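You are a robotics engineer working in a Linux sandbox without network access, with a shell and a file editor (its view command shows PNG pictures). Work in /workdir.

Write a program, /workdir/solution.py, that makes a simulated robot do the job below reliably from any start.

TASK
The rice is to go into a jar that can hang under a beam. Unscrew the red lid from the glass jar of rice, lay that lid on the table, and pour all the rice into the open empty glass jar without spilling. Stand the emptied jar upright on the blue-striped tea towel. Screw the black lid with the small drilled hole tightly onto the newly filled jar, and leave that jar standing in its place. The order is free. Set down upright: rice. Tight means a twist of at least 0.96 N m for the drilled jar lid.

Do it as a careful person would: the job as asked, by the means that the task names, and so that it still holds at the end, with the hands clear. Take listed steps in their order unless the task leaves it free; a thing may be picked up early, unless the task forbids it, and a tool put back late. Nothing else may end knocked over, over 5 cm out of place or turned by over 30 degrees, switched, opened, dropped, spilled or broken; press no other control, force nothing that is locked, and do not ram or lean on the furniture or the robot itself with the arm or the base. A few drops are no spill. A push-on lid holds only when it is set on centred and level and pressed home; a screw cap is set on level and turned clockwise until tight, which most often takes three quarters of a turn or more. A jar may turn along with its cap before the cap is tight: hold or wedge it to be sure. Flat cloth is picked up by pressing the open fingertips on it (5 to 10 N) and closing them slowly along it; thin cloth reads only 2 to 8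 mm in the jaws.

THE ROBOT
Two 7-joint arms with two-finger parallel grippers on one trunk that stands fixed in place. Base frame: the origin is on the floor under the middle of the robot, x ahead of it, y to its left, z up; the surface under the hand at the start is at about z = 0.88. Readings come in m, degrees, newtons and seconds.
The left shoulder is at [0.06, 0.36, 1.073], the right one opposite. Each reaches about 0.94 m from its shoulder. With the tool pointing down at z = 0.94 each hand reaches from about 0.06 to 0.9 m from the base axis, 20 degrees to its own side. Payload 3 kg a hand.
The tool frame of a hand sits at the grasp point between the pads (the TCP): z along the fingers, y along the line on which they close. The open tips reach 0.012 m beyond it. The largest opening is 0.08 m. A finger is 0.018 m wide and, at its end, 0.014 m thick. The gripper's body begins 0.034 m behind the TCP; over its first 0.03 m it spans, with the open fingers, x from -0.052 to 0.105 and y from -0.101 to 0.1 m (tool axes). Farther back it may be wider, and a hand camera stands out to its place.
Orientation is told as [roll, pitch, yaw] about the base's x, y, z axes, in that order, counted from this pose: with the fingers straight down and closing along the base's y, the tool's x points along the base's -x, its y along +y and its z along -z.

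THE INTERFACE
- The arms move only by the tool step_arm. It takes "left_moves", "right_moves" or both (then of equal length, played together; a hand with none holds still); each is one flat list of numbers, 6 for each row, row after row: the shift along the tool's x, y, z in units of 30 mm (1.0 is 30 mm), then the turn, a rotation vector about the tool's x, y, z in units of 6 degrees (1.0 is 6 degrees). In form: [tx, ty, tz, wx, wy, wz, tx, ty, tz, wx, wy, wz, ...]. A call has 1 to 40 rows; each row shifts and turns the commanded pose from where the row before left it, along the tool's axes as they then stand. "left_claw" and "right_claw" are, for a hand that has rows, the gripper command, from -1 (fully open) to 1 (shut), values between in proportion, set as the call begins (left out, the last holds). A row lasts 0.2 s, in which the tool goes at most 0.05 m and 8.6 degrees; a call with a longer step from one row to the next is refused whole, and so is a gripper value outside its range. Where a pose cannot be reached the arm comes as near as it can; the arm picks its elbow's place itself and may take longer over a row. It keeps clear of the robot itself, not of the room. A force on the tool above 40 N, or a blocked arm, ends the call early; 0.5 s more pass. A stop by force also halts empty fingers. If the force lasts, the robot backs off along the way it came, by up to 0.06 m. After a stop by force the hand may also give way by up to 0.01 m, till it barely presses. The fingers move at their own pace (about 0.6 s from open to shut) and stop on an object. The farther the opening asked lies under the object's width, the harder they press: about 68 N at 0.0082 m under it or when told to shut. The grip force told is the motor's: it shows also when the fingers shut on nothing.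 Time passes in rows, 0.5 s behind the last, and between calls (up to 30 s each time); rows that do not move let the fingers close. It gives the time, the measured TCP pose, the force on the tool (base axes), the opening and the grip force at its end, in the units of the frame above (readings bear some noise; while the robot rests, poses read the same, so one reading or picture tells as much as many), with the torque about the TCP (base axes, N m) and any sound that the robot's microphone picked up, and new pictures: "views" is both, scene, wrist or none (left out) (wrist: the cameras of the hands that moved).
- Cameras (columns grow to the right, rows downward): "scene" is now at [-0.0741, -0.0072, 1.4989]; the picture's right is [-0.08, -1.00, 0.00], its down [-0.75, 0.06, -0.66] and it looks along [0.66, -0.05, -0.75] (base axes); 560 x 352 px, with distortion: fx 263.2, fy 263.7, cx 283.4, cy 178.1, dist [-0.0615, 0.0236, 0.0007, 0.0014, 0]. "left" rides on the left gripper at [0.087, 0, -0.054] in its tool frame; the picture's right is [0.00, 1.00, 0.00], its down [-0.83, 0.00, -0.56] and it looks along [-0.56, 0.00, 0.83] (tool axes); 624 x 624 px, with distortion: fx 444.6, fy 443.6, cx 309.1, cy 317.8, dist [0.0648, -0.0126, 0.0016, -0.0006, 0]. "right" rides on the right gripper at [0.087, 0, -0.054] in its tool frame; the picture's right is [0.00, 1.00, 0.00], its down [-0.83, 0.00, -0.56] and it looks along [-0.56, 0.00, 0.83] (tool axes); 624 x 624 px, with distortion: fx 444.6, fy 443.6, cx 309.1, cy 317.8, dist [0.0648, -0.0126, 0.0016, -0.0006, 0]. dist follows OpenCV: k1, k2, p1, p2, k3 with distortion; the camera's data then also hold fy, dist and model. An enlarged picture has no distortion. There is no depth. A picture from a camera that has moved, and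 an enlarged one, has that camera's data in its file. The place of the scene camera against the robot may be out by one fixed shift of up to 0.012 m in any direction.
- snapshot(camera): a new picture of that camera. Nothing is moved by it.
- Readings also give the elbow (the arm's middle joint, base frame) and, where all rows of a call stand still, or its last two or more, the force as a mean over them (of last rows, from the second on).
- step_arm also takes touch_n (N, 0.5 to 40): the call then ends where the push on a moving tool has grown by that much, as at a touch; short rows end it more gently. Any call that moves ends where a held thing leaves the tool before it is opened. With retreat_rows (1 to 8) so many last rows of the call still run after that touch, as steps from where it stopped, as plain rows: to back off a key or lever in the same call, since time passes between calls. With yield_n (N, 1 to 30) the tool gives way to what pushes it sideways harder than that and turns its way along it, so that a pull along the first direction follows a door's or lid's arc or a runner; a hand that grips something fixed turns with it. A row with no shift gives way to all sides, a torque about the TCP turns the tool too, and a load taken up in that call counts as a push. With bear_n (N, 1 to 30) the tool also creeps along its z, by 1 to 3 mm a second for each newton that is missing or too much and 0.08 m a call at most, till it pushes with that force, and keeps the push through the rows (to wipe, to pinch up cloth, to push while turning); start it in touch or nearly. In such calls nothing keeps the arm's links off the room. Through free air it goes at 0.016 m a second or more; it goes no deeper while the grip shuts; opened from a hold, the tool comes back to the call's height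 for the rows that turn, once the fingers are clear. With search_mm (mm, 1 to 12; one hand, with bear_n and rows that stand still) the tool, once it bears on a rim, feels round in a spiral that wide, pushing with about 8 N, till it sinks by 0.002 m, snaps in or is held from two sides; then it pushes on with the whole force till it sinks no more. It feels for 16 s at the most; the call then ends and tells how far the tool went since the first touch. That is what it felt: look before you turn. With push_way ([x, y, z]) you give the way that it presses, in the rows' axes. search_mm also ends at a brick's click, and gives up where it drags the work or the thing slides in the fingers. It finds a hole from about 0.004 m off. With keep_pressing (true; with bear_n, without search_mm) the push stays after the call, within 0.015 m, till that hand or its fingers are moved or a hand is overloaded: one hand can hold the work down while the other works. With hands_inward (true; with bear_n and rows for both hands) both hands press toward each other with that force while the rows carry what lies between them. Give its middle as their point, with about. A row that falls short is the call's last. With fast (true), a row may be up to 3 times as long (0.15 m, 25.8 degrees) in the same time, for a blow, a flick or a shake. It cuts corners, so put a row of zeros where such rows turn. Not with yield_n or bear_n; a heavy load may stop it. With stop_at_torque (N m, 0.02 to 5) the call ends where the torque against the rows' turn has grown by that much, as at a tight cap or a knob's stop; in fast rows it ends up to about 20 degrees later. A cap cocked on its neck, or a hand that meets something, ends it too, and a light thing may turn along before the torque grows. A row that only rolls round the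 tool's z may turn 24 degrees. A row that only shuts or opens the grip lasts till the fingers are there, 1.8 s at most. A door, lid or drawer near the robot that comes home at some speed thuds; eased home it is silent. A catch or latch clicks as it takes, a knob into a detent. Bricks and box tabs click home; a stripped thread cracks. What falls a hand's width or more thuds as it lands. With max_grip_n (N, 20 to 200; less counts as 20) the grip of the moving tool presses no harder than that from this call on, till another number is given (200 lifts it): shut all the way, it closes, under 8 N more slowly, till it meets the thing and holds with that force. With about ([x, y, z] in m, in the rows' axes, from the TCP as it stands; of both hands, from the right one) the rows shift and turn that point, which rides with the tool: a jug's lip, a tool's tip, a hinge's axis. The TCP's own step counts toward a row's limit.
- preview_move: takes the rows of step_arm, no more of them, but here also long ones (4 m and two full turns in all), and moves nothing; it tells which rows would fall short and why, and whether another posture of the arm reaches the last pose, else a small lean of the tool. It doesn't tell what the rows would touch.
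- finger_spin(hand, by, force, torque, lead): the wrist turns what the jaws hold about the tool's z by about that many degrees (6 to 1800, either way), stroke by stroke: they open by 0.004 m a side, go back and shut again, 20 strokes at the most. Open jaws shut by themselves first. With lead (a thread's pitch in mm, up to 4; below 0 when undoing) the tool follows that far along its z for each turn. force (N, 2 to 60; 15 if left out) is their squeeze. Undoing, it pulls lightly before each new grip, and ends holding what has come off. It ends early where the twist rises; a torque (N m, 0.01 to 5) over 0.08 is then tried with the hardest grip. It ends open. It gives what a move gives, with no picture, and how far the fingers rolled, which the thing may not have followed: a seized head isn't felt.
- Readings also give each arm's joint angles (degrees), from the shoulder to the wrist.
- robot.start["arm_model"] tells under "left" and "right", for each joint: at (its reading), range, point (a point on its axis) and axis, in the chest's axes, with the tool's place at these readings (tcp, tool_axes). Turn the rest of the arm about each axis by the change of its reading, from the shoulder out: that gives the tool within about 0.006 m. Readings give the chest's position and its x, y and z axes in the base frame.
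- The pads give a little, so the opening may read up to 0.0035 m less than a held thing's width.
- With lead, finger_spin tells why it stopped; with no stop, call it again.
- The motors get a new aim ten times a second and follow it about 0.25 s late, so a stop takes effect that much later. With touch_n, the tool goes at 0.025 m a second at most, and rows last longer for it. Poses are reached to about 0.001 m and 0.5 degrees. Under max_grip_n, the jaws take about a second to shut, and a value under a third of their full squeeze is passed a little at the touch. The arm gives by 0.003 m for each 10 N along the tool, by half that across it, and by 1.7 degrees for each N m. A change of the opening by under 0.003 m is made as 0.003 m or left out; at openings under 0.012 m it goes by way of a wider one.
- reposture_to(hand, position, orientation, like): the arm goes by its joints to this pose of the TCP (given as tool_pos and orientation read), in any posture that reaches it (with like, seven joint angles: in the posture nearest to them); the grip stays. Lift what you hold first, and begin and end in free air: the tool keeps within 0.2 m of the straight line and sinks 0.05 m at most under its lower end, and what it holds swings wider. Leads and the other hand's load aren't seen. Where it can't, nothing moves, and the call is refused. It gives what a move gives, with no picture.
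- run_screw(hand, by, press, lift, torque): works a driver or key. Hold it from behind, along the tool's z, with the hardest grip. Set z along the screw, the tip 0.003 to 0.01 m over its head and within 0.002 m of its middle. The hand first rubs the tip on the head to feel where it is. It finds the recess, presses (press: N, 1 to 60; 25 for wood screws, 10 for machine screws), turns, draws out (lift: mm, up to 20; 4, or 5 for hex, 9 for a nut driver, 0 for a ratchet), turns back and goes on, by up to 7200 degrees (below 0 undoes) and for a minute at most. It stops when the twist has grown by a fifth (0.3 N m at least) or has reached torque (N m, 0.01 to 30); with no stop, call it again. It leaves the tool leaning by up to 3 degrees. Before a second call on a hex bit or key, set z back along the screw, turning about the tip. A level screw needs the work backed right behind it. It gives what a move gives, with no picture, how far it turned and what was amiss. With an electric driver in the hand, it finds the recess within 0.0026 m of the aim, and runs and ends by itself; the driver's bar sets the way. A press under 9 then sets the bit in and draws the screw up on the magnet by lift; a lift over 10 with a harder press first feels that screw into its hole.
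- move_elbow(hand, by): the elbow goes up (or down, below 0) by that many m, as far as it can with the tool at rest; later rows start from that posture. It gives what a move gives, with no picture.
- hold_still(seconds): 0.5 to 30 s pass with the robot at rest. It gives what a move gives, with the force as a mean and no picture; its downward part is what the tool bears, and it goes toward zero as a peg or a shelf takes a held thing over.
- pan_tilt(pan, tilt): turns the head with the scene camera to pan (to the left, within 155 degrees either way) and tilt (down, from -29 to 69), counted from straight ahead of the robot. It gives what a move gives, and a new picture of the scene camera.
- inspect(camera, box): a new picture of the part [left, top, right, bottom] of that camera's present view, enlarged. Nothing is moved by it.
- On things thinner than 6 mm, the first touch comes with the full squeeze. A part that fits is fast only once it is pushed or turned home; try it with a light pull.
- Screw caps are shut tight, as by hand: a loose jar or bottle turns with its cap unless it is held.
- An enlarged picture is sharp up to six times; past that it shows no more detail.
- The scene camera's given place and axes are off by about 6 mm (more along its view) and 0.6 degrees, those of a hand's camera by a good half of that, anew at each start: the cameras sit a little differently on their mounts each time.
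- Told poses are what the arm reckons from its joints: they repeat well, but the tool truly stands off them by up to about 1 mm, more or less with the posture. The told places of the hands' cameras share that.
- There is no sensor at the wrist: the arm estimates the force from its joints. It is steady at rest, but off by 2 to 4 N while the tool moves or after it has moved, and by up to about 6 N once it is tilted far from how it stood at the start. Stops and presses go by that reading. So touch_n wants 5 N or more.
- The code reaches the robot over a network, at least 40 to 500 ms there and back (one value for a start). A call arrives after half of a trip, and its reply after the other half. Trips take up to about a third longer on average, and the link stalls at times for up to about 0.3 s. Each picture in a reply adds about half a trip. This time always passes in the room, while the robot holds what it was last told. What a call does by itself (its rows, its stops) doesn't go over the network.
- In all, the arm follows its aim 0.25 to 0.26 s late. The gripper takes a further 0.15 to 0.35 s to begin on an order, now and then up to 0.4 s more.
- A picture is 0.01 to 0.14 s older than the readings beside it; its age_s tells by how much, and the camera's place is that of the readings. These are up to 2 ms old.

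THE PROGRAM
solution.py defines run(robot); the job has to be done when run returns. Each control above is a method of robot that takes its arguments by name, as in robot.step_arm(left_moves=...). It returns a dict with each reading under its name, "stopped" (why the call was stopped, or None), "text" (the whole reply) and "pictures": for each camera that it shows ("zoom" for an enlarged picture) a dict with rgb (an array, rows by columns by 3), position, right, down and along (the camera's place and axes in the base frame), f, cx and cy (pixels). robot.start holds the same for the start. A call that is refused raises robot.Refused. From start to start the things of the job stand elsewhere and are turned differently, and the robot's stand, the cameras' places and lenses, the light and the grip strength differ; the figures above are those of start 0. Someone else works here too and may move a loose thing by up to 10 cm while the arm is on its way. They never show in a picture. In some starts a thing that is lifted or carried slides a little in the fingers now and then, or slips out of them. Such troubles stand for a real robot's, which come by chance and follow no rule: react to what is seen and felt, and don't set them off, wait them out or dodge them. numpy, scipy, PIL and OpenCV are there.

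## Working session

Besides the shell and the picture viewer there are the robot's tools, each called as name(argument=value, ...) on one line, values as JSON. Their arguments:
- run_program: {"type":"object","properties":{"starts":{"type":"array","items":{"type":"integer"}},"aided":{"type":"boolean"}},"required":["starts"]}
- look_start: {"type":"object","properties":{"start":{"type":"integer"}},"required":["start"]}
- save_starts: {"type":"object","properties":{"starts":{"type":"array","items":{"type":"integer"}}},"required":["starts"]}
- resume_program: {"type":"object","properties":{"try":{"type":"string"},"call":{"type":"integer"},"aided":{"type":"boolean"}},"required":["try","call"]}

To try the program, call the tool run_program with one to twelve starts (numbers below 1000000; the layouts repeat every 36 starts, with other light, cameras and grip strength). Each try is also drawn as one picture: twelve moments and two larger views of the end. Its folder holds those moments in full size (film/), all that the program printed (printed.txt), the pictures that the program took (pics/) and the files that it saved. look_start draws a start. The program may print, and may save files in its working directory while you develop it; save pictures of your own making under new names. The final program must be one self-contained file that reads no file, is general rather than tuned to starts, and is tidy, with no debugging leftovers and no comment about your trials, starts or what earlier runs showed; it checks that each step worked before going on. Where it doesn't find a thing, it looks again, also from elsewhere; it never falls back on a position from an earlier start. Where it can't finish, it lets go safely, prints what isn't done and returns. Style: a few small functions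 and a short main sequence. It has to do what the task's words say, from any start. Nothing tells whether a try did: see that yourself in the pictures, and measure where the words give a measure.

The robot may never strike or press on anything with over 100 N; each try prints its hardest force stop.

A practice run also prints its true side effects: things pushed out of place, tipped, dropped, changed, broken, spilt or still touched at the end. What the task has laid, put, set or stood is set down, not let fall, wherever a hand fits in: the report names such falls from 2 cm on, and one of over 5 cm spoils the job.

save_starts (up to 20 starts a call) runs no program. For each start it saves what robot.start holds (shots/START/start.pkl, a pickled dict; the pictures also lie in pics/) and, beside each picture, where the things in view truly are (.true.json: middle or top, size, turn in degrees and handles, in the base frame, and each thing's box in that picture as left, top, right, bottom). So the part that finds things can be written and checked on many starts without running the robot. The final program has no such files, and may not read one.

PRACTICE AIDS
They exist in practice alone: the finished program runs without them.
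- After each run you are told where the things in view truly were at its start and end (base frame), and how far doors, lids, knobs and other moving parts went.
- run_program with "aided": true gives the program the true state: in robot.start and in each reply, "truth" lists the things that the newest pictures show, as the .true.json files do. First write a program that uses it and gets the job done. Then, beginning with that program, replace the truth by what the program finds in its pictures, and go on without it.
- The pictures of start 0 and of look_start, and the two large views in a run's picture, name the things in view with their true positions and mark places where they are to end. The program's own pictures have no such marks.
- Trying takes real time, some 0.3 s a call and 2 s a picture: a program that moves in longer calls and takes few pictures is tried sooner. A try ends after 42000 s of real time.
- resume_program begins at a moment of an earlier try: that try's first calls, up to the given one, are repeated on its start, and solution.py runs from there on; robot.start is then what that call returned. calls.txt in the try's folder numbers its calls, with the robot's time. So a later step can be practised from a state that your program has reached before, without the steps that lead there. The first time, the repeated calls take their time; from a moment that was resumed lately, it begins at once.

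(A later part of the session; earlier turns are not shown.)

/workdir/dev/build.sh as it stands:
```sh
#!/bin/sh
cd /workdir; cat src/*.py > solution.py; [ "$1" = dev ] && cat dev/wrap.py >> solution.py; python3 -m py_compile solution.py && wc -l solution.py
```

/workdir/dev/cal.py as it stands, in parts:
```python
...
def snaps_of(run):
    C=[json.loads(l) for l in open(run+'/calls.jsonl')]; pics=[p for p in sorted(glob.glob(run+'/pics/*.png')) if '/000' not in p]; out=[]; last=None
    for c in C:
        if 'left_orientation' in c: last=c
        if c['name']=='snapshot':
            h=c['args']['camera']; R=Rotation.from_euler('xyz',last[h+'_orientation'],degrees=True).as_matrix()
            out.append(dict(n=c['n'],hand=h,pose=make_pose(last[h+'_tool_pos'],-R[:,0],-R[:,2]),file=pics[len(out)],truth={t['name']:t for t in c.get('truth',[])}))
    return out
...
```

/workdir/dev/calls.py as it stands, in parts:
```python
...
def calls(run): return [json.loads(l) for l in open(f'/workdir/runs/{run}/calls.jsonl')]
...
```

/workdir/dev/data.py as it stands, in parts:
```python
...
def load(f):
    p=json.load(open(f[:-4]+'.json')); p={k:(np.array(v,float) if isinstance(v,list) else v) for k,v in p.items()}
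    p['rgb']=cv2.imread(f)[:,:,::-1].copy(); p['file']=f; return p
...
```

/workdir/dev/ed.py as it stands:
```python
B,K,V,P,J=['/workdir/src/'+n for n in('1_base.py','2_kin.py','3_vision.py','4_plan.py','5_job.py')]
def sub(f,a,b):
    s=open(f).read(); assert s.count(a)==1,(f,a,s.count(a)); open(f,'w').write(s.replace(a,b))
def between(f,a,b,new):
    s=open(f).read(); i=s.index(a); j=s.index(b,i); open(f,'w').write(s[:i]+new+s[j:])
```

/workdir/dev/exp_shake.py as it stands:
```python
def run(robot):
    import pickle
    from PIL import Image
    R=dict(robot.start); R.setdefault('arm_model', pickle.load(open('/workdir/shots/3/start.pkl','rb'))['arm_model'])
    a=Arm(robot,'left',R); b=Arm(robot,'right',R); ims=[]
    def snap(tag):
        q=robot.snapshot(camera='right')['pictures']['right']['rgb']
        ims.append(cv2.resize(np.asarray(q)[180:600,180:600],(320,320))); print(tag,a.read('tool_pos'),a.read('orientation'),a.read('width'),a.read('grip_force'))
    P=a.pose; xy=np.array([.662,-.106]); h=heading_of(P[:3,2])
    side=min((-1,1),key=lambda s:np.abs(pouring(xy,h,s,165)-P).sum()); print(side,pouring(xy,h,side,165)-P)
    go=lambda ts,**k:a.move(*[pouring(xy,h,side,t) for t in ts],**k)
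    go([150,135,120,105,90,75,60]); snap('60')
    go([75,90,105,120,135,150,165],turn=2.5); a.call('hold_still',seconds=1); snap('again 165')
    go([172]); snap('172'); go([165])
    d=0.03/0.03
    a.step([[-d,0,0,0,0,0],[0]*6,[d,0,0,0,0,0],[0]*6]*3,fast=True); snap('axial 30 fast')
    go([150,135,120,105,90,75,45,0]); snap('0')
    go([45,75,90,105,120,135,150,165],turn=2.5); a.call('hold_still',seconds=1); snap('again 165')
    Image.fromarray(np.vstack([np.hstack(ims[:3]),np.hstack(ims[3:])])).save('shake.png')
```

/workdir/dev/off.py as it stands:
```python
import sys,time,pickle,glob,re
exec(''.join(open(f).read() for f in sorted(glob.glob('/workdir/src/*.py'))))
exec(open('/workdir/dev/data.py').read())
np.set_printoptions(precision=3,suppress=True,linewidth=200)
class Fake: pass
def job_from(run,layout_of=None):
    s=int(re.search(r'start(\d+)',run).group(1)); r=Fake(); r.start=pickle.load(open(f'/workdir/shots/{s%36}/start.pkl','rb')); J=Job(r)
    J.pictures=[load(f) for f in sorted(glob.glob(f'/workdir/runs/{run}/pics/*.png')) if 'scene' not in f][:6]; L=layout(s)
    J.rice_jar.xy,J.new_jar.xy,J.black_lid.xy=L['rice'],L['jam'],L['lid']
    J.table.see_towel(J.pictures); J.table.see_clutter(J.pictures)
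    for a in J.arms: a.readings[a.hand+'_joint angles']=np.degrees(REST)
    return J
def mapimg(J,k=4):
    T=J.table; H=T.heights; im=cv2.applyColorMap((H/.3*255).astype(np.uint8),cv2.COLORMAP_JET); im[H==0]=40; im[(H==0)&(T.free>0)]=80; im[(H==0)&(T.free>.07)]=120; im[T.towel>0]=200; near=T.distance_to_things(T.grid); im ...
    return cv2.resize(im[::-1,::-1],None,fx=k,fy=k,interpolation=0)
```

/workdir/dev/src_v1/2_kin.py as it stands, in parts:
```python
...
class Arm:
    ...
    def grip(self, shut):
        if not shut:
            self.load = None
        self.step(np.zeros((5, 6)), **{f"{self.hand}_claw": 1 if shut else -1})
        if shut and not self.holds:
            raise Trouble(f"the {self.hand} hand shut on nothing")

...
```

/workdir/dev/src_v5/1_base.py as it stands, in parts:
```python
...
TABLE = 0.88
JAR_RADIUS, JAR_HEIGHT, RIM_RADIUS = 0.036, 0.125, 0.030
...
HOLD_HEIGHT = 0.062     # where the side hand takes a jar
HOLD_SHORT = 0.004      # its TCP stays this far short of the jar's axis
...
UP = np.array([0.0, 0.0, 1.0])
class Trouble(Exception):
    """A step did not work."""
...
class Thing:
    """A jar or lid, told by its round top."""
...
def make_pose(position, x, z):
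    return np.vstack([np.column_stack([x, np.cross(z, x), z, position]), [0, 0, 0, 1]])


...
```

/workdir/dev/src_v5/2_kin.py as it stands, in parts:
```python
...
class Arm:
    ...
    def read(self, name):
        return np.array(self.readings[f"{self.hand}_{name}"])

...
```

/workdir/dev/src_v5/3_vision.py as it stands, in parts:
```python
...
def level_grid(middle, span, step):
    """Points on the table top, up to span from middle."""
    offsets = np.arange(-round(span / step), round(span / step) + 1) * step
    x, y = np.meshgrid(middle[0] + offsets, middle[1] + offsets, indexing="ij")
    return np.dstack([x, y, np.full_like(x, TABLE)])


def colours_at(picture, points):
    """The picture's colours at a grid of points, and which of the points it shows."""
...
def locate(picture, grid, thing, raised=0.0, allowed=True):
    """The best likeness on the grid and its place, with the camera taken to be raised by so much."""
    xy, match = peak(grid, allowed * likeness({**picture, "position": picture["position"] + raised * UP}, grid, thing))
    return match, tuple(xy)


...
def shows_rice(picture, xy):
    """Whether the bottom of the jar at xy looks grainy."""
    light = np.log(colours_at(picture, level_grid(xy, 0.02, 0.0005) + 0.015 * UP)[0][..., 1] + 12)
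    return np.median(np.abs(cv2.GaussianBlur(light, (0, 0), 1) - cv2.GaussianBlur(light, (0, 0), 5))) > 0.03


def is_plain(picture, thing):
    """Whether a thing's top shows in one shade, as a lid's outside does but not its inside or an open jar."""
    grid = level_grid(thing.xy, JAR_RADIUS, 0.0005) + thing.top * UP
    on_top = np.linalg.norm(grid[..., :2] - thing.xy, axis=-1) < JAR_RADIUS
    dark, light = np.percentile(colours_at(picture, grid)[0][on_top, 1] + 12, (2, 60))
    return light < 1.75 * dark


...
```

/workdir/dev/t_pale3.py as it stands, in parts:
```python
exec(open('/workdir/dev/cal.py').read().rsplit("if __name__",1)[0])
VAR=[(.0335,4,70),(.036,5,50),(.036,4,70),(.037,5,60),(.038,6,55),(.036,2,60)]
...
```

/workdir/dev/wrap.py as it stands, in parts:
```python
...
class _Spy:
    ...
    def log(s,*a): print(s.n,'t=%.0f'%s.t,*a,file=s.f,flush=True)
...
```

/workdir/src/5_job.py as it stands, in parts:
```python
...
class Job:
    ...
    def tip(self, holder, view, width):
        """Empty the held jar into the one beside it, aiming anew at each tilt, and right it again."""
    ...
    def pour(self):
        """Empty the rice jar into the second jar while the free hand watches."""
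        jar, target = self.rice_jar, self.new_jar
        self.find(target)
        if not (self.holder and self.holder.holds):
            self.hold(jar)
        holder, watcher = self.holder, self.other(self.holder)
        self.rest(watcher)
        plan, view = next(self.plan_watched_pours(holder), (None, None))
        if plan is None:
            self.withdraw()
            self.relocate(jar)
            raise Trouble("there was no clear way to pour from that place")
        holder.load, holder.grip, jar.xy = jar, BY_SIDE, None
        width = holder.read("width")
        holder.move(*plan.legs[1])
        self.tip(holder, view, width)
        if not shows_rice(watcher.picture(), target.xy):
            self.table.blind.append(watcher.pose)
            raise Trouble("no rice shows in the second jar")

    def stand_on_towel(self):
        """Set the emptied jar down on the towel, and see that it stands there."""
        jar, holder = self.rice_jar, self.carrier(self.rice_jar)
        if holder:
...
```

View /workdir/dev/v.png

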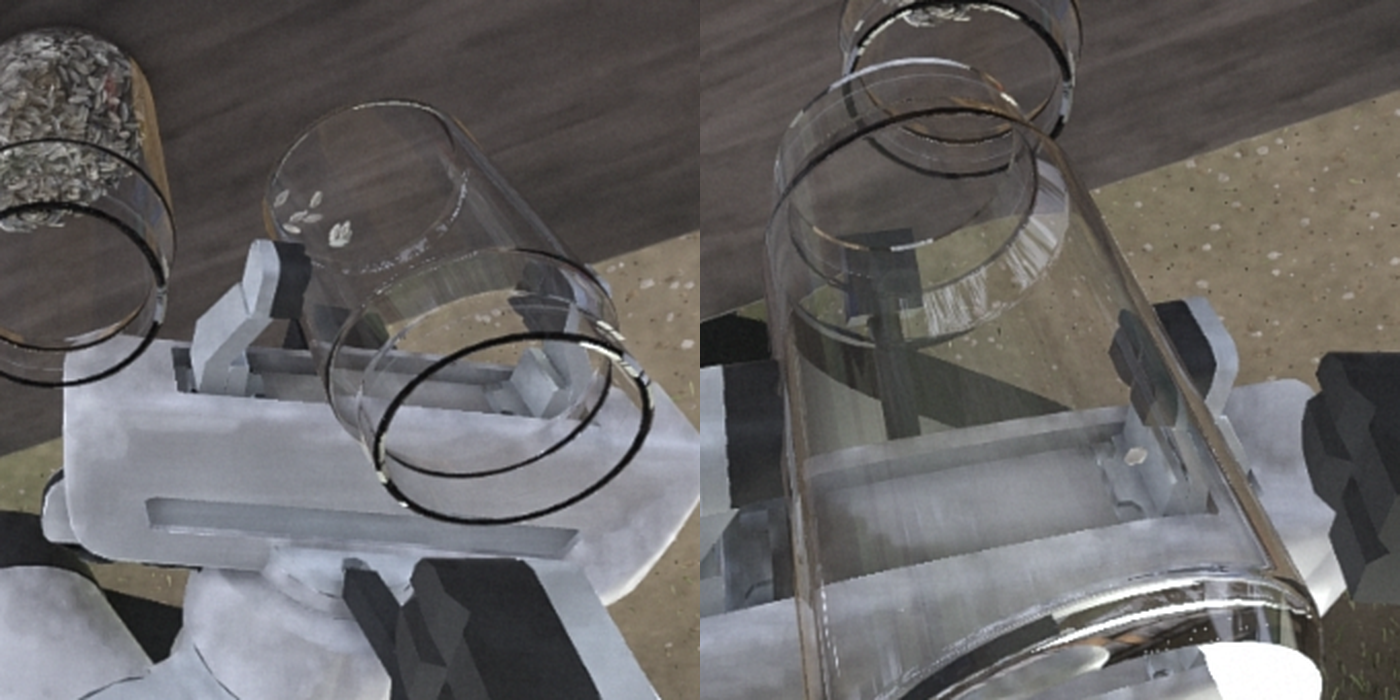

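```bash
cd /workdir; for r in 032_start65 034_start92; do echo $r; grep -n -B7 -m1 "slipped out" runs/$r/log.txt | cut -c1-190; done; grep -h "in left\|in right" runs/039_start11[0-5]/log.txt | grep "rice jar" | head -12 | cut -c1-150; grep -h "  slip " runs/03[3-9]*/log.txt | grep "at 150" | awk '{print $NF}' | sort | uniq -c
```

```text
032_start65
43-131 t=224 shift rice jar  
44-136 t=262 pick left rice jar 
45-137 t=262   look left rice jar [ 0.4622 -0.1908] shift 0.7 match 0.68 err [0.2 1.3] tool [-0.2  1.2]
46-139 t=267    left {'touch_n': 8} [0.4632, -0.1905, 0.9974] F [-0.4, 0.9, 1.0] Tz -0.11 0.19 w 0.08 g 0.0 
47-140 t=269 carry left 
48-141 t=271    moved rice jar [0.453, -0.188, 0.942] tilt 0 FREE (was [0.462, -0.191, 0.943])
49-141 t=271    left {} [0.4176, -0.1796, 1.0374] F [0.3, -0.6, -0.2] Tz -0.16 0.19 w 0.0143 g 0.0 ft hand): the held thing left the tool; the commanded pose is now the measured one
50:141 t=271   !! carry the rice jar slipped out of the hand 
034_start92
49-143 t=289 carry right 
50-144 t=294 set_down right
51-145 t=298    right {'touch_n': 6} [0.37, -0.3706, 0.8945] F [-1.2, -0.9, -0.8] Tz 0.05 -0.13 w 0.0684 g 68.1 
52-146 t=300    moved jar lid [0.37, -0.371, 0.885] tilt 0  in right [ 0  0 10]
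53-149 t=305   look right red lid [ 0.37   -0.3706] shift 0.0 match 0.71 err [-0.   0.4] tool [-0.4 -0.1]
54-149 t=305 pour
55-154 t=317    left {} [0.329, -0.1763, 1.0427] F [1.9, -1.4, 1.2] Tz -0.28 -0.02 w 0.0187 g 0.1 ft hand): the held thing left the tool; the commanded pose is now the measured one
56:154 t=317   !! pour the rice jar slipped out of the hand 
90 t=189    moved rice jar [0.56, -0.04, 0.984] tilt 0  in right [ 1  0 54]
149 t=316    moved rice jar [0.54, 0.013, 0.983] tilt 0  in left [1 1 4]
172 t=367    moved rice jar [0.541, 0.012, 0.981] tilt 0  in left [1 1 4]
134 t=230    moved rice jar [0.688, -0.212, 0.983] tilt 0  in left [1 0 4]
155 t=275    moved rice jar [0.689, -0.212, 0.983] tilt 0  in left [1 1 4]
162 t=296    moved rice jar [0.526, 0.365, 0.943] tilt 0  in left [ 1 -4  5]
126 t=272    moved rice jar [0.386, -0.176, 0.983] tilt 0  in left [1 0 5]
147 t=326    moved rice jar [0.385, -0.177, 0.983] tilt 1  in left [1 0 5]
130 t=230    moved rice jar [0.445, 0.091, 0.982] tilt 0  in left [ 0 -1  4]
151 t=278    moved rice jar [0.446, 0.091, 0.982] tilt 0  in left [ 0 -1  3]
192 t=354    moved rice jar [0.582, 0.251, 0.98] tilt 0  in left [-2  0 56]
125 t=250    moved rice jar [0.286, 0.101, 0.982] tilt 1  in left [0 0 5]
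      1 0.0682
      5 0.0683
      9 0.0684
      2 0.0685
      2 0.0686
      1 0.0688
      1 0.069
      1 0.0694
      1 0.0695
      2 0.0699
      1 0.0701
      5 0.0702
      1 0.0703
```

```bash
cd /workdir; cat dev/cal.py | head -30; cat dev/data.py; ls -d runs/*/calls.jsonl | cut -d/ -f2 | tr '\n' ' '
```

```text
"""replay every calibration of the given runs"""
exec(open('/workdir/dev/off.py').read())
import json
def snaps_of(run):
    C=[json.loads(l) for l in open(run+'/calls.jsonl')]; pics=[p for p in sorted(glob.glob(run+'/pics/*.png')) if '/000' not in p]; out=[]; last=None
    for c in C:
        if 'left_orientation' in c: last=c
        if c['name']=='snapshot':
            h=c['args']['camera']; R=Rotation.from_euler('xyz',last[h+'_orientation'],degrees=True).as_matrix()
            out.append(dict(n=c['n'],hand=h,pose=make_pose(last[h+'_tool_pos'],-R[:,0],-R[:,2]),file=pics[len(out)],truth={t['name']:t for t in c.get('truth',[])}))
    return out
def calibrations(run):
    S=snaps_of(run)
    for m in re.finditer(r'^(\d+) t=\d+ calibrate (\w+) (.*?) *$',open(run+'/log.txt').read(),re.M):
        s=[x for x in S if x['n']>int(m[1])][1:5]
        name='drilled jar lid' if 'black' in m[3] else 'rice jar'; T=[x['truth'][name] for x in s if name in x['truth']]
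        th=Thing(m[3],'black' if 'black' in m[3] else 'red',LID_HEIGHT if 'black' in m[3] else CLOSED_HEIGHT,np.array(T[0]['centre'][:2]))
        yield m[2],th,s
if __name__=='__main__':
  for run in sys.argv[1:]:
    for hand,th,s in calibrations('runs/'+run):
        pics=[load(x['file']) for x in s]; terms=np.vstack([np.hstack([np.eye(2),x['pose'][:2,:2]]) for x in s]); g=level_grid(th.xy,.07,.0005); print(run,hand,th.name,[x['file'][-13:-4] for x in s])
        for z in np.arange(-.016,.017,.004):
            ms,ps=zip(*(locate(p,g,th,z) for p in pics)); a=np.linalg.lstsq(terms,np.hstack(ps),rcond=None)[0]; r=(terms@a-np.hstack(ps))*1e3
            print('  %3.0f'%(z*1e3),np.round(ms,2),'miss %.1f'%np.linalg.norm(r),'err',np.round((a[:2]-th.xy)*1e3,1),'e',np.round(a[2:]*1e3,1),'seen(tool)',*[np.round((np.array(p)-th.xy)@x['pose'][:2,:2]*1e3,1) for p,x in zip(ps,s)])
import pickle,json,glob,numpy as np,cv2,os
def load(f):
    p=json.load(open(f[:-4]+'.json')); p={k:(np.array(v,float) if isinstance(v,list) else v) for k,v in p.items()}
    p['rgb']=cv2.imread(f)[:,:,::-1].copy(); p['file']=f; return p
def layout(s):
    T={}
    for c in ('scene','left','right'):
        for t in json.load(open(f'/workdir/shots/{s%36}/pics/000_{c}.true.json'))['things']: T[t['name']]=t
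    tw=np.array(T['tea towel']['centre'][:2]); oc=np.array(T['tea towel']['own_corners'])[:,:2]
    a=0 if abs(oc[0][0]-oc[1][0])<.02 else np.pi/4
    R=np.array([[np.cos(a),-np.sin(a)],[np.sin(a),np.cos(a)]])
    tf=lambda p:tw+(np.array(p)-[.672,.2])@R.T
    return dict(rice=np.array(T['rice jar']['centre'][:2]),jam=np.array(T['jam jar']['centre'][:2]),lid=tf([.34,.14]),towel=tw,corners=oc,tf=tf,ang=a)
017_start37 017_start40 017_start41 023_start37 023_start41 023_start42 023_start45 030_start41 030_start42 030_start48 030_start54 030_start62 031_start39 031_start49 031_start51 031_start54 031_start65 031_start71 032_start42 032_start65 032_start72 032_start73 032_start74 032_start76 033_start65 033_start74 033_start79 033_start80 033_start81 033_start82 033_start83 033_start86 034_start86 034_start88 034_start89 034_start91 034_start92 034_start93 034_start94 034_start95 034_start96 035_start100 035_start102 035_start103 035_start104 035_start105 035_start106 035_start91 035_start97 035_start99 036_start100 037_start100 039_start108 039_start109 039_start110 039_start111 039_start112 039_start113 039_start114 039_start115 
```

```bash
cd /workdir; cat dev/off.py; cat > dev/bottom.py <<'E'
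"""watcher's view of the held jar's bottom after the pour"""
exec(open('/workdir/dev/cal.py').read().split("def calibrations")[0])
def views(run):
    C=[json.loads(l) for l in open(run+'/calls.jsonl')]; S=snaps_of(run)
    for c in C:
        if c['name']=='hold_still':
            s=[x for x in S if x['n']>c['n']]
            if not s: continue
            s=s[0]; last=[x for x in C if x['n']<s['n'] and 'left_orientation' in x][-1]
            h='left' if s['hand']=='right' else 'right'; R=Rotation.from_euler('xyz',last[h+'_orientation'],degrees=True).as_matrix()
            yield s,make_pose(last[h+'_tool_pos'],-R[:,0],-R[:,2])
if __name__=='__main__':
    ims=[]
    for run in sorted(glob.glob('runs/03[3-9]*/calls.jsonl')):
        run=run[:-12]
        for s,pose in views(run):
            p=load(s['file']); b=(pose@[-HOLD_HEIGHT+.004,0,HOLD_SHORT,1])[:3]
            g=level_grid(b[:2],.045,.0005)+(b[2]-TABLE)*UP; c,sh=colours_at(p,g); im=np.uint8(c*sh[...,None]).copy()
            cv2.circle(im,(90,90),64,(255,255,0),1); cv2.putText(im,run[5:].replace('start',''),(2,12),0,.45,(255,255,0)); ims.append(im)
    while len(ims)%8: ims.append(0*ims[0])
    cv2.imwrite('dev/v.png',np.vstack([np.hstack(ims[i:i+8]) for i in range(0,len(ims),8)])[...,::-1])
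E
python3 dev/bottom.py
```

```text
import sys,time,pickle,glob,re
exec(''.join(open(f).read() for f in sorted(glob.glob('/workdir/src/*.py'))))
exec(open('/workdir/dev/data.py').read())
np.set_printoptions(precision=3,suppress=True,linewidth=200)
class Fake: pass
def job_from(run,layout_of=None):
    s=int(re.search(r'start(\d+)',run).group(1)); r=Fake(); r.start=pickle.load(open(f'/workdir/shots/{s%36}/start.pkl','rb')); J=Job(r)
    J.pictures=[load(f) for f in sorted(glob.glob(f'/workdir/runs/{run}/pics/*.png')) if 'scene' not in f][:6]; L=layout(s)
    J.rice_jar.xy,J.new_jar.xy,J.black_lid.xy=L['rice'],L['jam'],L['lid']
    J.table.see_towel(J.pictures); J.table.see_clutter(J.pictures)
    for a in J.arms: a.readings[a.hand+'_joint angles']=np.degrees(REST)
    return J
def mapimg(J,k=4):
    T=J.table; H=T.heights; im=cv2.applyColorMap((H/.3*255).astype(np.uint8),cv2.COLORMAP_JET); im[H==0]=40; im[(H==0)&(T.free>0)]=80; im[(H==0)&(T.free>.07)]=120; im[T.towel>0]=200; near=T.distance_to_things(T.grid); im[(near>.03)&(near<.04)]=(255,0,255)
    return cv2.resize(im[::-1,::-1],None,fx=k,fy=k,interpolation=0)
```

View /workdir/dev/v.png

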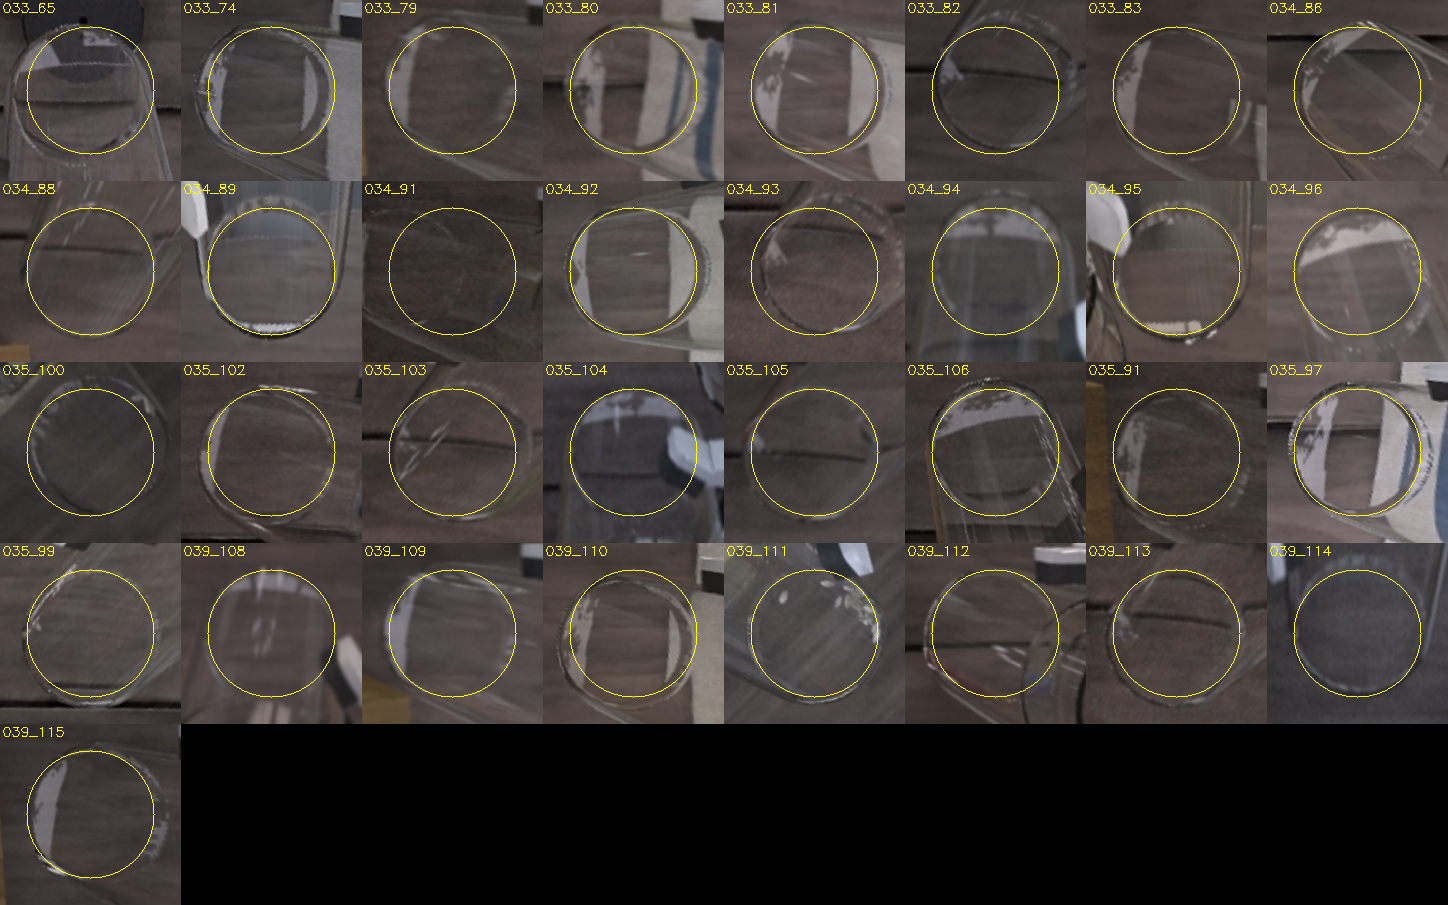

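```bash
cd /workdir; cat > dev/bottom2.py <<'E'
exec(open('/workdir/dev/bottom.py').read().split("if __name__")[0])
def grain_area(picture,bottom,a=13,b=3,thr=.35):
    grid = level_grid(bottom[:2], 0.04, 0.0005) + (bottom[2]-TABLE) * UP
    light = np.log(colours_at(picture, grid)[0][..., 1] + 12)
    disc=lambda n:cv2.getStructuringElement(cv2.MORPH_ELLIPSE,(n,n))
    specks = cv2.morphologyEx(light, cv2.MORPH_OPEN, disc(b)) - cv2.morphologyEx(light, cv2.MORPH_OPEN, disc(a))
    return ((specks>thr)&(np.linalg.norm(grid-bottom,axis=-1)<0.031)).sum()*.25
rows=[]
for run in sorted(glob.glob('runs/03[0-9]*/calls.jsonl')):
    run=run[:-12]
    try:
      for s,pose in views(run):
        p=load(s['file']); b=(pose@[-HOLD_HEIGHT+.004,0,HOLD_SHORT,1])[:3]
        rows.append((run[5:],[grain_area(p,b,*k) for k in ((13,3,.35),(13,5,.35),(11,4,.4),(13,4,.5),(9,3,.4),(11,5,.3))]))
    except Exception as e: print(run,e)
for r in sorted(rows,key=lambda r:-r[1][2])[:16]: print(r)
print(len(rows))
E
python3 dev/bottom2.py
```

```text
('034_start89', [np.float64(101.25), np.float64(85.5), np.float64(71.25), np.float64(64.25), np.float64(48.75), np.float64(85.5)])
('032_start76', [np.float64(136.25), np.float64(47.5), np.float64(39.25), np.float64(15.75), np.float64(91.5), np.float64(61.75)])
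('039_start111', [np.float64(73.0), np.float64(55.25), np.float64(33.5), np.float64(24.5), np.float64(23.0), np.float64(56.25)])
('032_start72', [np.float64(56.5), np.float64(27.5), np.float64(25.25), np.float64(16.75), np.float64(26.0), np.float64(31.0)])
('039_start110', [np.float64(148.0), np.float64(111.5), np.float64(22.5), np.float64(14.75), np.float64(10.75), np.float64(64.75)])
('033_start65', [np.float64(59.5), np.float64(29.0), np.float64(18.0), np.float64(13.75), np.float64(1.75), np.float64(26.75)])
('034_start92', [np.float64(62.75), np.float64(47.25), np.float64(11.25), np.float64(10.25), np.float64(1.25), np.float64(26.5)])
('039_start115', [np.float64(29.0), np.float64(22.0), np.float64(11.0), np.float64(4.0), np.float64(6.75), np.float64(20.25)])
('031_start39', [np.float64(39.25), np.float64(23.5), np.float64(9.75), np.float64(8.75), np.float64(2.75), np.float64(24.5)])
('034_start86', [np.float64(65.75), np.float64(45.5), np.float64(9.5), np.float64(9.25), np.float64(2.5), np.float64(35.5)])
('035_start99', [np.float64(58.0), np.float64(13.0), np.float64(9.0), np.float64(3.25), np.float64(28.75), np.float64(15.0)])
('034_start95', [np.float64(46.0), np.float64(27.5), np.float64(8.5), np.float64(11.25), np.float64(4.5), np.float64(18.25)])
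('033_start74', [np.float64(91.5), np.float64(46.5), np.float64(7.75), np.float64(0.0), np.float64(5.5), np.float64(42.25)])
('035_start97', [np.float64(28.25), np.float64(15.5), np.float64(7.75), np.float64(5.5), np.float64(3.75), np.float64(9.75)])
('032_start74', [np.float64(112.0), np.float64(73.0), np.float64(6.25), np.float64(0.0), np.float64(14.75), np.float64(53.5)])
('035_start104', [np.float64(30.0), np.float64(15.5), np.float64(5.0), np.float64(0.0), np.float64(5.0), np.float64(9.5)])
49
```

```bash
cd /workdir; cat > dev/bottom2.py <<'E'
exec(open('/workdir/dev/bottom.py').read().split("if __name__")[0])
def grain_area(picture,bottom,a,b,thr):
    grid = level_grid(bottom[:2], JAR_RADIUS, 0.0005) + (bottom[2]-TABLE) * UP
    light = np.log(colours_at(picture, grid)[0][..., 1] + 12)
    specks = ndimage.grey_opening(light, b) - ndimage.grey_opening(light, a)
    return int(((specks>thr)&(np.linalg.norm(grid-bottom,axis=-1)<RIM_RADIUS)).sum())
rows=[]
for run in sorted(glob.glob('runs/03[0-9]*/calls.jsonl')):
    run=run[:-12]
    for s,pose in views(run):
        p=load(s['file']); b=(pose@[-HOLD_HEIGHT+.004,0,HOLD_SHORT,1])[:3]
        xy=np.array(s['truth']['jam jar']['centre'][:2]); th=Thing('j','glass',JAR_HEIGHT,xy)
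        q=[x for x in snaps_of(run) if x['n']<s['n'] and x['hand']==s['hand']][-1]
        g=level_grid(xy,.16,.0005); ap=np.linalg.norm(g[...,:2]-b[:2],axis=-1)>0
        m0,x0=locate(load(q['file']),g,th,0,ap); m1,x1=locate(p,g,th,0,ap)
        rows.append((run[5:],[grain_area(p,b,*k) for k in ((9,3,.4),(7,3,.4),(9,4,.35),(7,3,.3),(9,3,.5))],'%.2f %.2f %.1f'%(m0,m1,1e3*np.linalg.norm(np.subtract(x0,x1)))))
for r in sorted(rows,key=lambda r:-r[1][0]): print(*r)
E
python3 dev/bottom2.py
```

```text
032_start76 [319, 255, 136, 464, 155] 0.68 0.67 0.0
034_start89 [247, 41, 251, 154, 206] 0.67 0.65 0.0
039_start111 [134, 51, 144, 134, 55] 0.72 0.69 0.5
032_start72 [117, 45, 98, 130, 56] 0.62 0.60 0.5
032_start74 [89, 23, 89, 80, 13] 0.60 0.60 0.0
033_start65 [89, 0, 77, 52, 6] 0.56 0.54 0.0
039_start110 [76, 3, 73, 94, 9] 0.59 0.59 0.5
031_start39 [66, 3, 69, 53, 30] 0.62 0.59 0.5
033_start74 [41, 0, 39, 57, 0] 0.62 0.63 0.5
035_start103 [40, 0, 20, 67, 0] 0.55 0.54 0.0
035_start97 [37, 9, 44, 31, 15] 0.64 0.64 0.5
035_start99 [36, 27, 39, 117, 13] 0.63 0.62 0.5
039_start115 [35, 0, 22, 29, 0] 0.50 0.49 1.0
039_start112 [29, 0, 0, 90, 0] 0.69 0.64 0.0
035_start104 [28, 0, 28, 16, 0] 0.64 0.61 0.0
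033_start82 [27, 9, 25, 43, 0] 0.61 0.62 0.5
035_start106 [26, 0, 30, 33, 0] 0.50 0.49 1.1
034_start92 [21, 0, 36, 9, 0] 0.57 0.57 0.5
035_start91 [21, 0, 24, 3, 0] 0.56 0.57 0.7
039_start114 [20, 0, 16, 36, 0] 0.62 0.53 0.0
034_start86 [18, 9, 24, 47, 0] 0.59 0.61 0.5
034_start95 [15, 3, 18, 8, 0] 0.63 0.65 0.0
033_start83 [9, 0, 4, 3, 0] 0.54 0.60 0.5
039_start109 [9, 0, 0, 38, 0] 0.55 0.57 0.0
032_start42 [5, 0, 18, 7, 0] 0.64 0.60 0.5
032_start73 [3, 0, 3, 0, 0] 0.56 0.57 0.5
035_start102 [2, 2, 0, 7, 0] 0.56 0.57 0.5
030_start41 [0, 0, 0, 0, 0] 0.53 0.49 0.5
030_start42 [0, 0, 0, 0, 0] 0.60 0.59 0.0
030_start48 [0, 0, 0, 0, 0] 0.47 0.49 0.5
030_start62 [0, 0, 0, 0, 0] 0.60 0.58 0.5
031_start49 [0, 0, 10, 0, 0] 0.55 0.54 0.0
031_start51 [0, 0, 0, 0, 0] 0.50 0.51 1.6
031_start54 [0, 0, 0, 0, 0] 0.51 0.51 2.5
031_start65 [0, 0, 0, 6, 0] 0.56 0.59 0.0
031_start71 [0, 0, 0, 0, 0] 0.56 0.54 1.0
032_start65 [0, 0, 0, 0, 0] 0.59 0.59 0.7
033_start79 [0, 0, 0, 0, 0] 0.52 0.53 0.0
033_start80 [0, 0, 0, 0, 0] 0.51 0.51 0.0
033_start81 [0, 0, 0, 13, 0] 0.52 0.51 1.1
034_start88 [0, 0, 0, 0, 0] 0.59 0.58 0.0
034_start91 [0, 0, 0, 6, 0] 0.53 0.51 0.5
034_start93 [0, 0, 0, 3, 0] 0.55 0.52 0.5
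034_start94 [0, 0, 0, 0, 0] 0.55 0.53 0.5
034_start96 [0, 0, 0, 0, 0] 0.49 0.51 2.0
035_start100 [0, 0, 0, 44, 0] 0.58 0.64 0.5
035_start105 [0, 0, 0, 0, 0] 0.56 0.54 0.0
039_start108 [0, 0, 0, 0, 0] 0.61 0.59 0.5
039_start113 [0, 0, 0, 0, 0] 0.54 0.54 0.5
```

```bash
cd /workdir; python3 - <<'E'
exec(open('/workdir/dev/ed.py').read())
sub(V,'''def is_plain(''','''def shows_grains(picture, bottom):
    """Whether light specks as large as grains show round this middle of a jar's bottom."""
    grid = level_grid(bottom, JAR_RADIUS, 0.0005) + (bottom[2] - TABLE) * UP
    light = np.log(colours_at(picture, grid)[0][..., 1] + 12)
    specks = ndimage.grey_opening(light, 3) - ndimage.grey_opening(light, 9) > 0.4
    return specks[np.linalg.norm(grid - bottom, axis=-1) < RIM_RADIUS].sum() > 80


def is_plain(''')
sub(J,'''        self.tip(holder, view, width)
        if not shows_rice(watcher.picture(), target.xy):
            self.table.blind.append(watcher.pose)
            raise Trouble("no rice shows in the second jar")
''','''        self.tip(holder, view, width)
        picture = watcher.picture()
        if not shows_rice(picture, target.xy):
            self.table.blind.append(watcher.pose)
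            raise Trouble("no rice shows in the second jar")
        if shows_grains(picture, (holder.pose @ [0.004 - holder.grip.height, 0, HOLD_SHORT, 1])[:3]):
            self.tip(holder, view, width)
''')
sub(J,'"""Empty the rice jar into the second jar while the free hand watches."""','"""Empty the rice jar into the second jar while the free hand watches; tip it again if grains stay."""')
E
dev/build.sh dev
for s in 108 109; do grep -n -A14 "withdraw" runs/039_start$s/log.txt | grep -B3 -A6 "moved jam jar" | tail -22 | cut -c1-200; done
```

```text
1296 solution.py
17-85 t=131 is_capped rice jar red lid
--
69:217 t=394 withdraw
70-224 t=406    moved jam jar [0.226, -0.092, 0.942] tilt 0  in left [ 0 -5  7]
71-224 t=406    moved drilled jar lid [0.226, -0.092, 1.001] tilt 0  in left [59 -5  7]
72-225 t=409    moved jam jar [0.232, -0.091, 0.942] tilt 0 FREE (was [0.226, -0.092, 0.942])
73-225 t=409    moved drilled jar lid [0.232, -0.091, 1.001] tilt 0 FREE (was [0.226, -0.092, 1.001])
74-229 t=416 put_back
75-229 t=416 check second jar
76-235 t=424   look left second jar [ 0.2318 -0.0908] shift 4.6 match 0.72 err [-0.3  0.2] tool [ 0.1 -0.3]
77:235 t=424 withdraw
17-84 t=146 is_capped rice jar red lid
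--
91:246 t=527 withdraw
92-253 t=541    moved jam jar [0.343, -0.091, 0.943] tilt 0  in left [ 2 -4  6]
93-253 t=541    moved drilled jar lid [0.343, -0.091, 1.001] tilt 0  in left [60 -4  6]
94-254 t=544    moved jam jar [0.336, -0.09, 0.942] tilt 0 FREE (was [0.343, -0.091, 0.943])
95-254 t=544    moved drilled jar lid [0.336, -0.09, 1.001] tilt 0 FREE (was [0.343, -0.091, 1.001])
96-258 t=551 put_back
97-258 t=551 check second jar
98-264 t=559   look left second jar [ 0.337  -0.0907] shift 6.7 match 0.77 err [ 1.  -0.8] tool [0.5 1.1]
99:264 t=559 withdraw
```

```bash
cd /workdir; python3 - <<'E'
import json,glob,numpy as np
from scipy.spatial.transform import Rotation as Ro
rows=[]
for f in sorted(glob.glob('runs/03[2-9]*/calls.jsonl')):
    C=[json.loads(l) for l in open(f)]; C=[c for c in C if 'left_orientation' in c]
    for i,c in enumerate(C[1:-2],1):
        for h in('left','right'):
            if c['args'].get(h+'_claw')==-1 and C[i-1][h+'_width']<.075:
                R=Ro.from_euler('xyz',c[h+'_orientation'],degrees=True).as_matrix()*[-1,1,-1]
                if abs(R[2,2])>.3: continue
                def near(cc):
                    t=[t for t in cc.get('truth',[]) if t['name'] in('rice jar','jam jar') and np.linalg.norm(np.subtract(t['centre'],c[h+'_tool_pos']))<.06]
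                    return t and t[0]
                a,b,d=near(C[i-1]),near(c),near(C[i+1])
                if a and b and d:
                    rows.append((f[5:17],a['name'],C[i-1][h+'_width'],C[i-1][h+'_grip_force'],np.round((np.subtract(b['centre'],a['centre'])@R)*1e3).astype(int).tolist(),np.round((np.subtract(d['centre'],b['centre'])@R)*1e3).astype(int).tolist(),d.get('tilt')))
print(len(rows))
for r in rows:
    if max(map(abs,r[4]+r[5]))>=3: print(r)
print(sorted(r[2] for r in rows if max(map(abs,r[4]+r[5]))<3))
E
```

```text
88
('032_start73/', 'rice jar', 0.0683, 63.1, [-2, -1, -6], [0, 0, 0], 0)
('033_start80/', 'rice jar', 0.0699, 65.2, [0, 4, 0], [0, 0, 0], 0)
('033_start82/', 'rice jar', 0.0698, 64.8, [1, 5, -1], [-1, 0, 0], 0)
('033_start83/', 'rice jar', 0.0699, 66.9, [0, -4, -1], [0, 0, -1], 0)
('034_start91/', 'rice jar', 0.0695, 68.1, [-2, -3, 0], [0, 1, -2], 0)
('034_start92/', 'rice jar', 0.0682, 67.2, [-2, 0, -5], [0, 0, 0], 0)
('034_start92/', 'jam jar', 0.0703, 68.7, [-1, -4, 1], [0, -1, 0], 0)
('034_start96/', 'rice jar', 0.0701, 67.2, [0, -4, 1], [0, 1, -1], 0)
('036_start100', 'jam jar', 0.0685, 65.4, [0, -5, -2], [-1, -1, -3], 0)
('039_start108', 'jam jar', 0.0703, 68.6, [-1, -5, 2], [0, 0, -6], 0)
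('039_start109', 'jam jar', 0.0694, 66.9, [0, -5, 1], [-1, -1, -7], 0)
('039_start111', 'rice jar', 0.0702, 66.8, [0, -4, 1], [0, -1, -2], 0)
[0.0681, 0.0681, 0.0682, 0.0683, 0.0683, 0.0683, 0.0683, 0.0683, 0.0683, 0.0683, 0.0683, 0.0684, 0.0684, 0.0684, 0.0684, 0.0684, 0.0684, 0.0684, 0.0684, 0.0684, 0.0684, 0.0684, 0.0684, 0.0684, 0.0684, 0.0684, 0.0685, 0.0685, 0.0685, 0.0685, 0.0685, 0.0685, 0.0685, 0.0686, 0.0686, 0.0686, 0.0686, 0.0686, 0.0686, 0.0687, 0.0687, 0.0687, 0.0688, 0.0688, 0.0689, 0.0689, 0.069, 0.0691, 0.0691, 0.0692, 0.0693, 0.0694, 0.0694, 0.0694, 0.0695, 0.0695, 0.0696, 0.0697, 0.0697, 0.0697, 0.0699, 0.0699, 0.07, 0.07, 0.0701, 0.0701, 0.0701, 0.0701, 0.0702, 0.0702, 0.0702, 0.0702, 0.0702, 0.0702, 0.0703, 0.0704]
```

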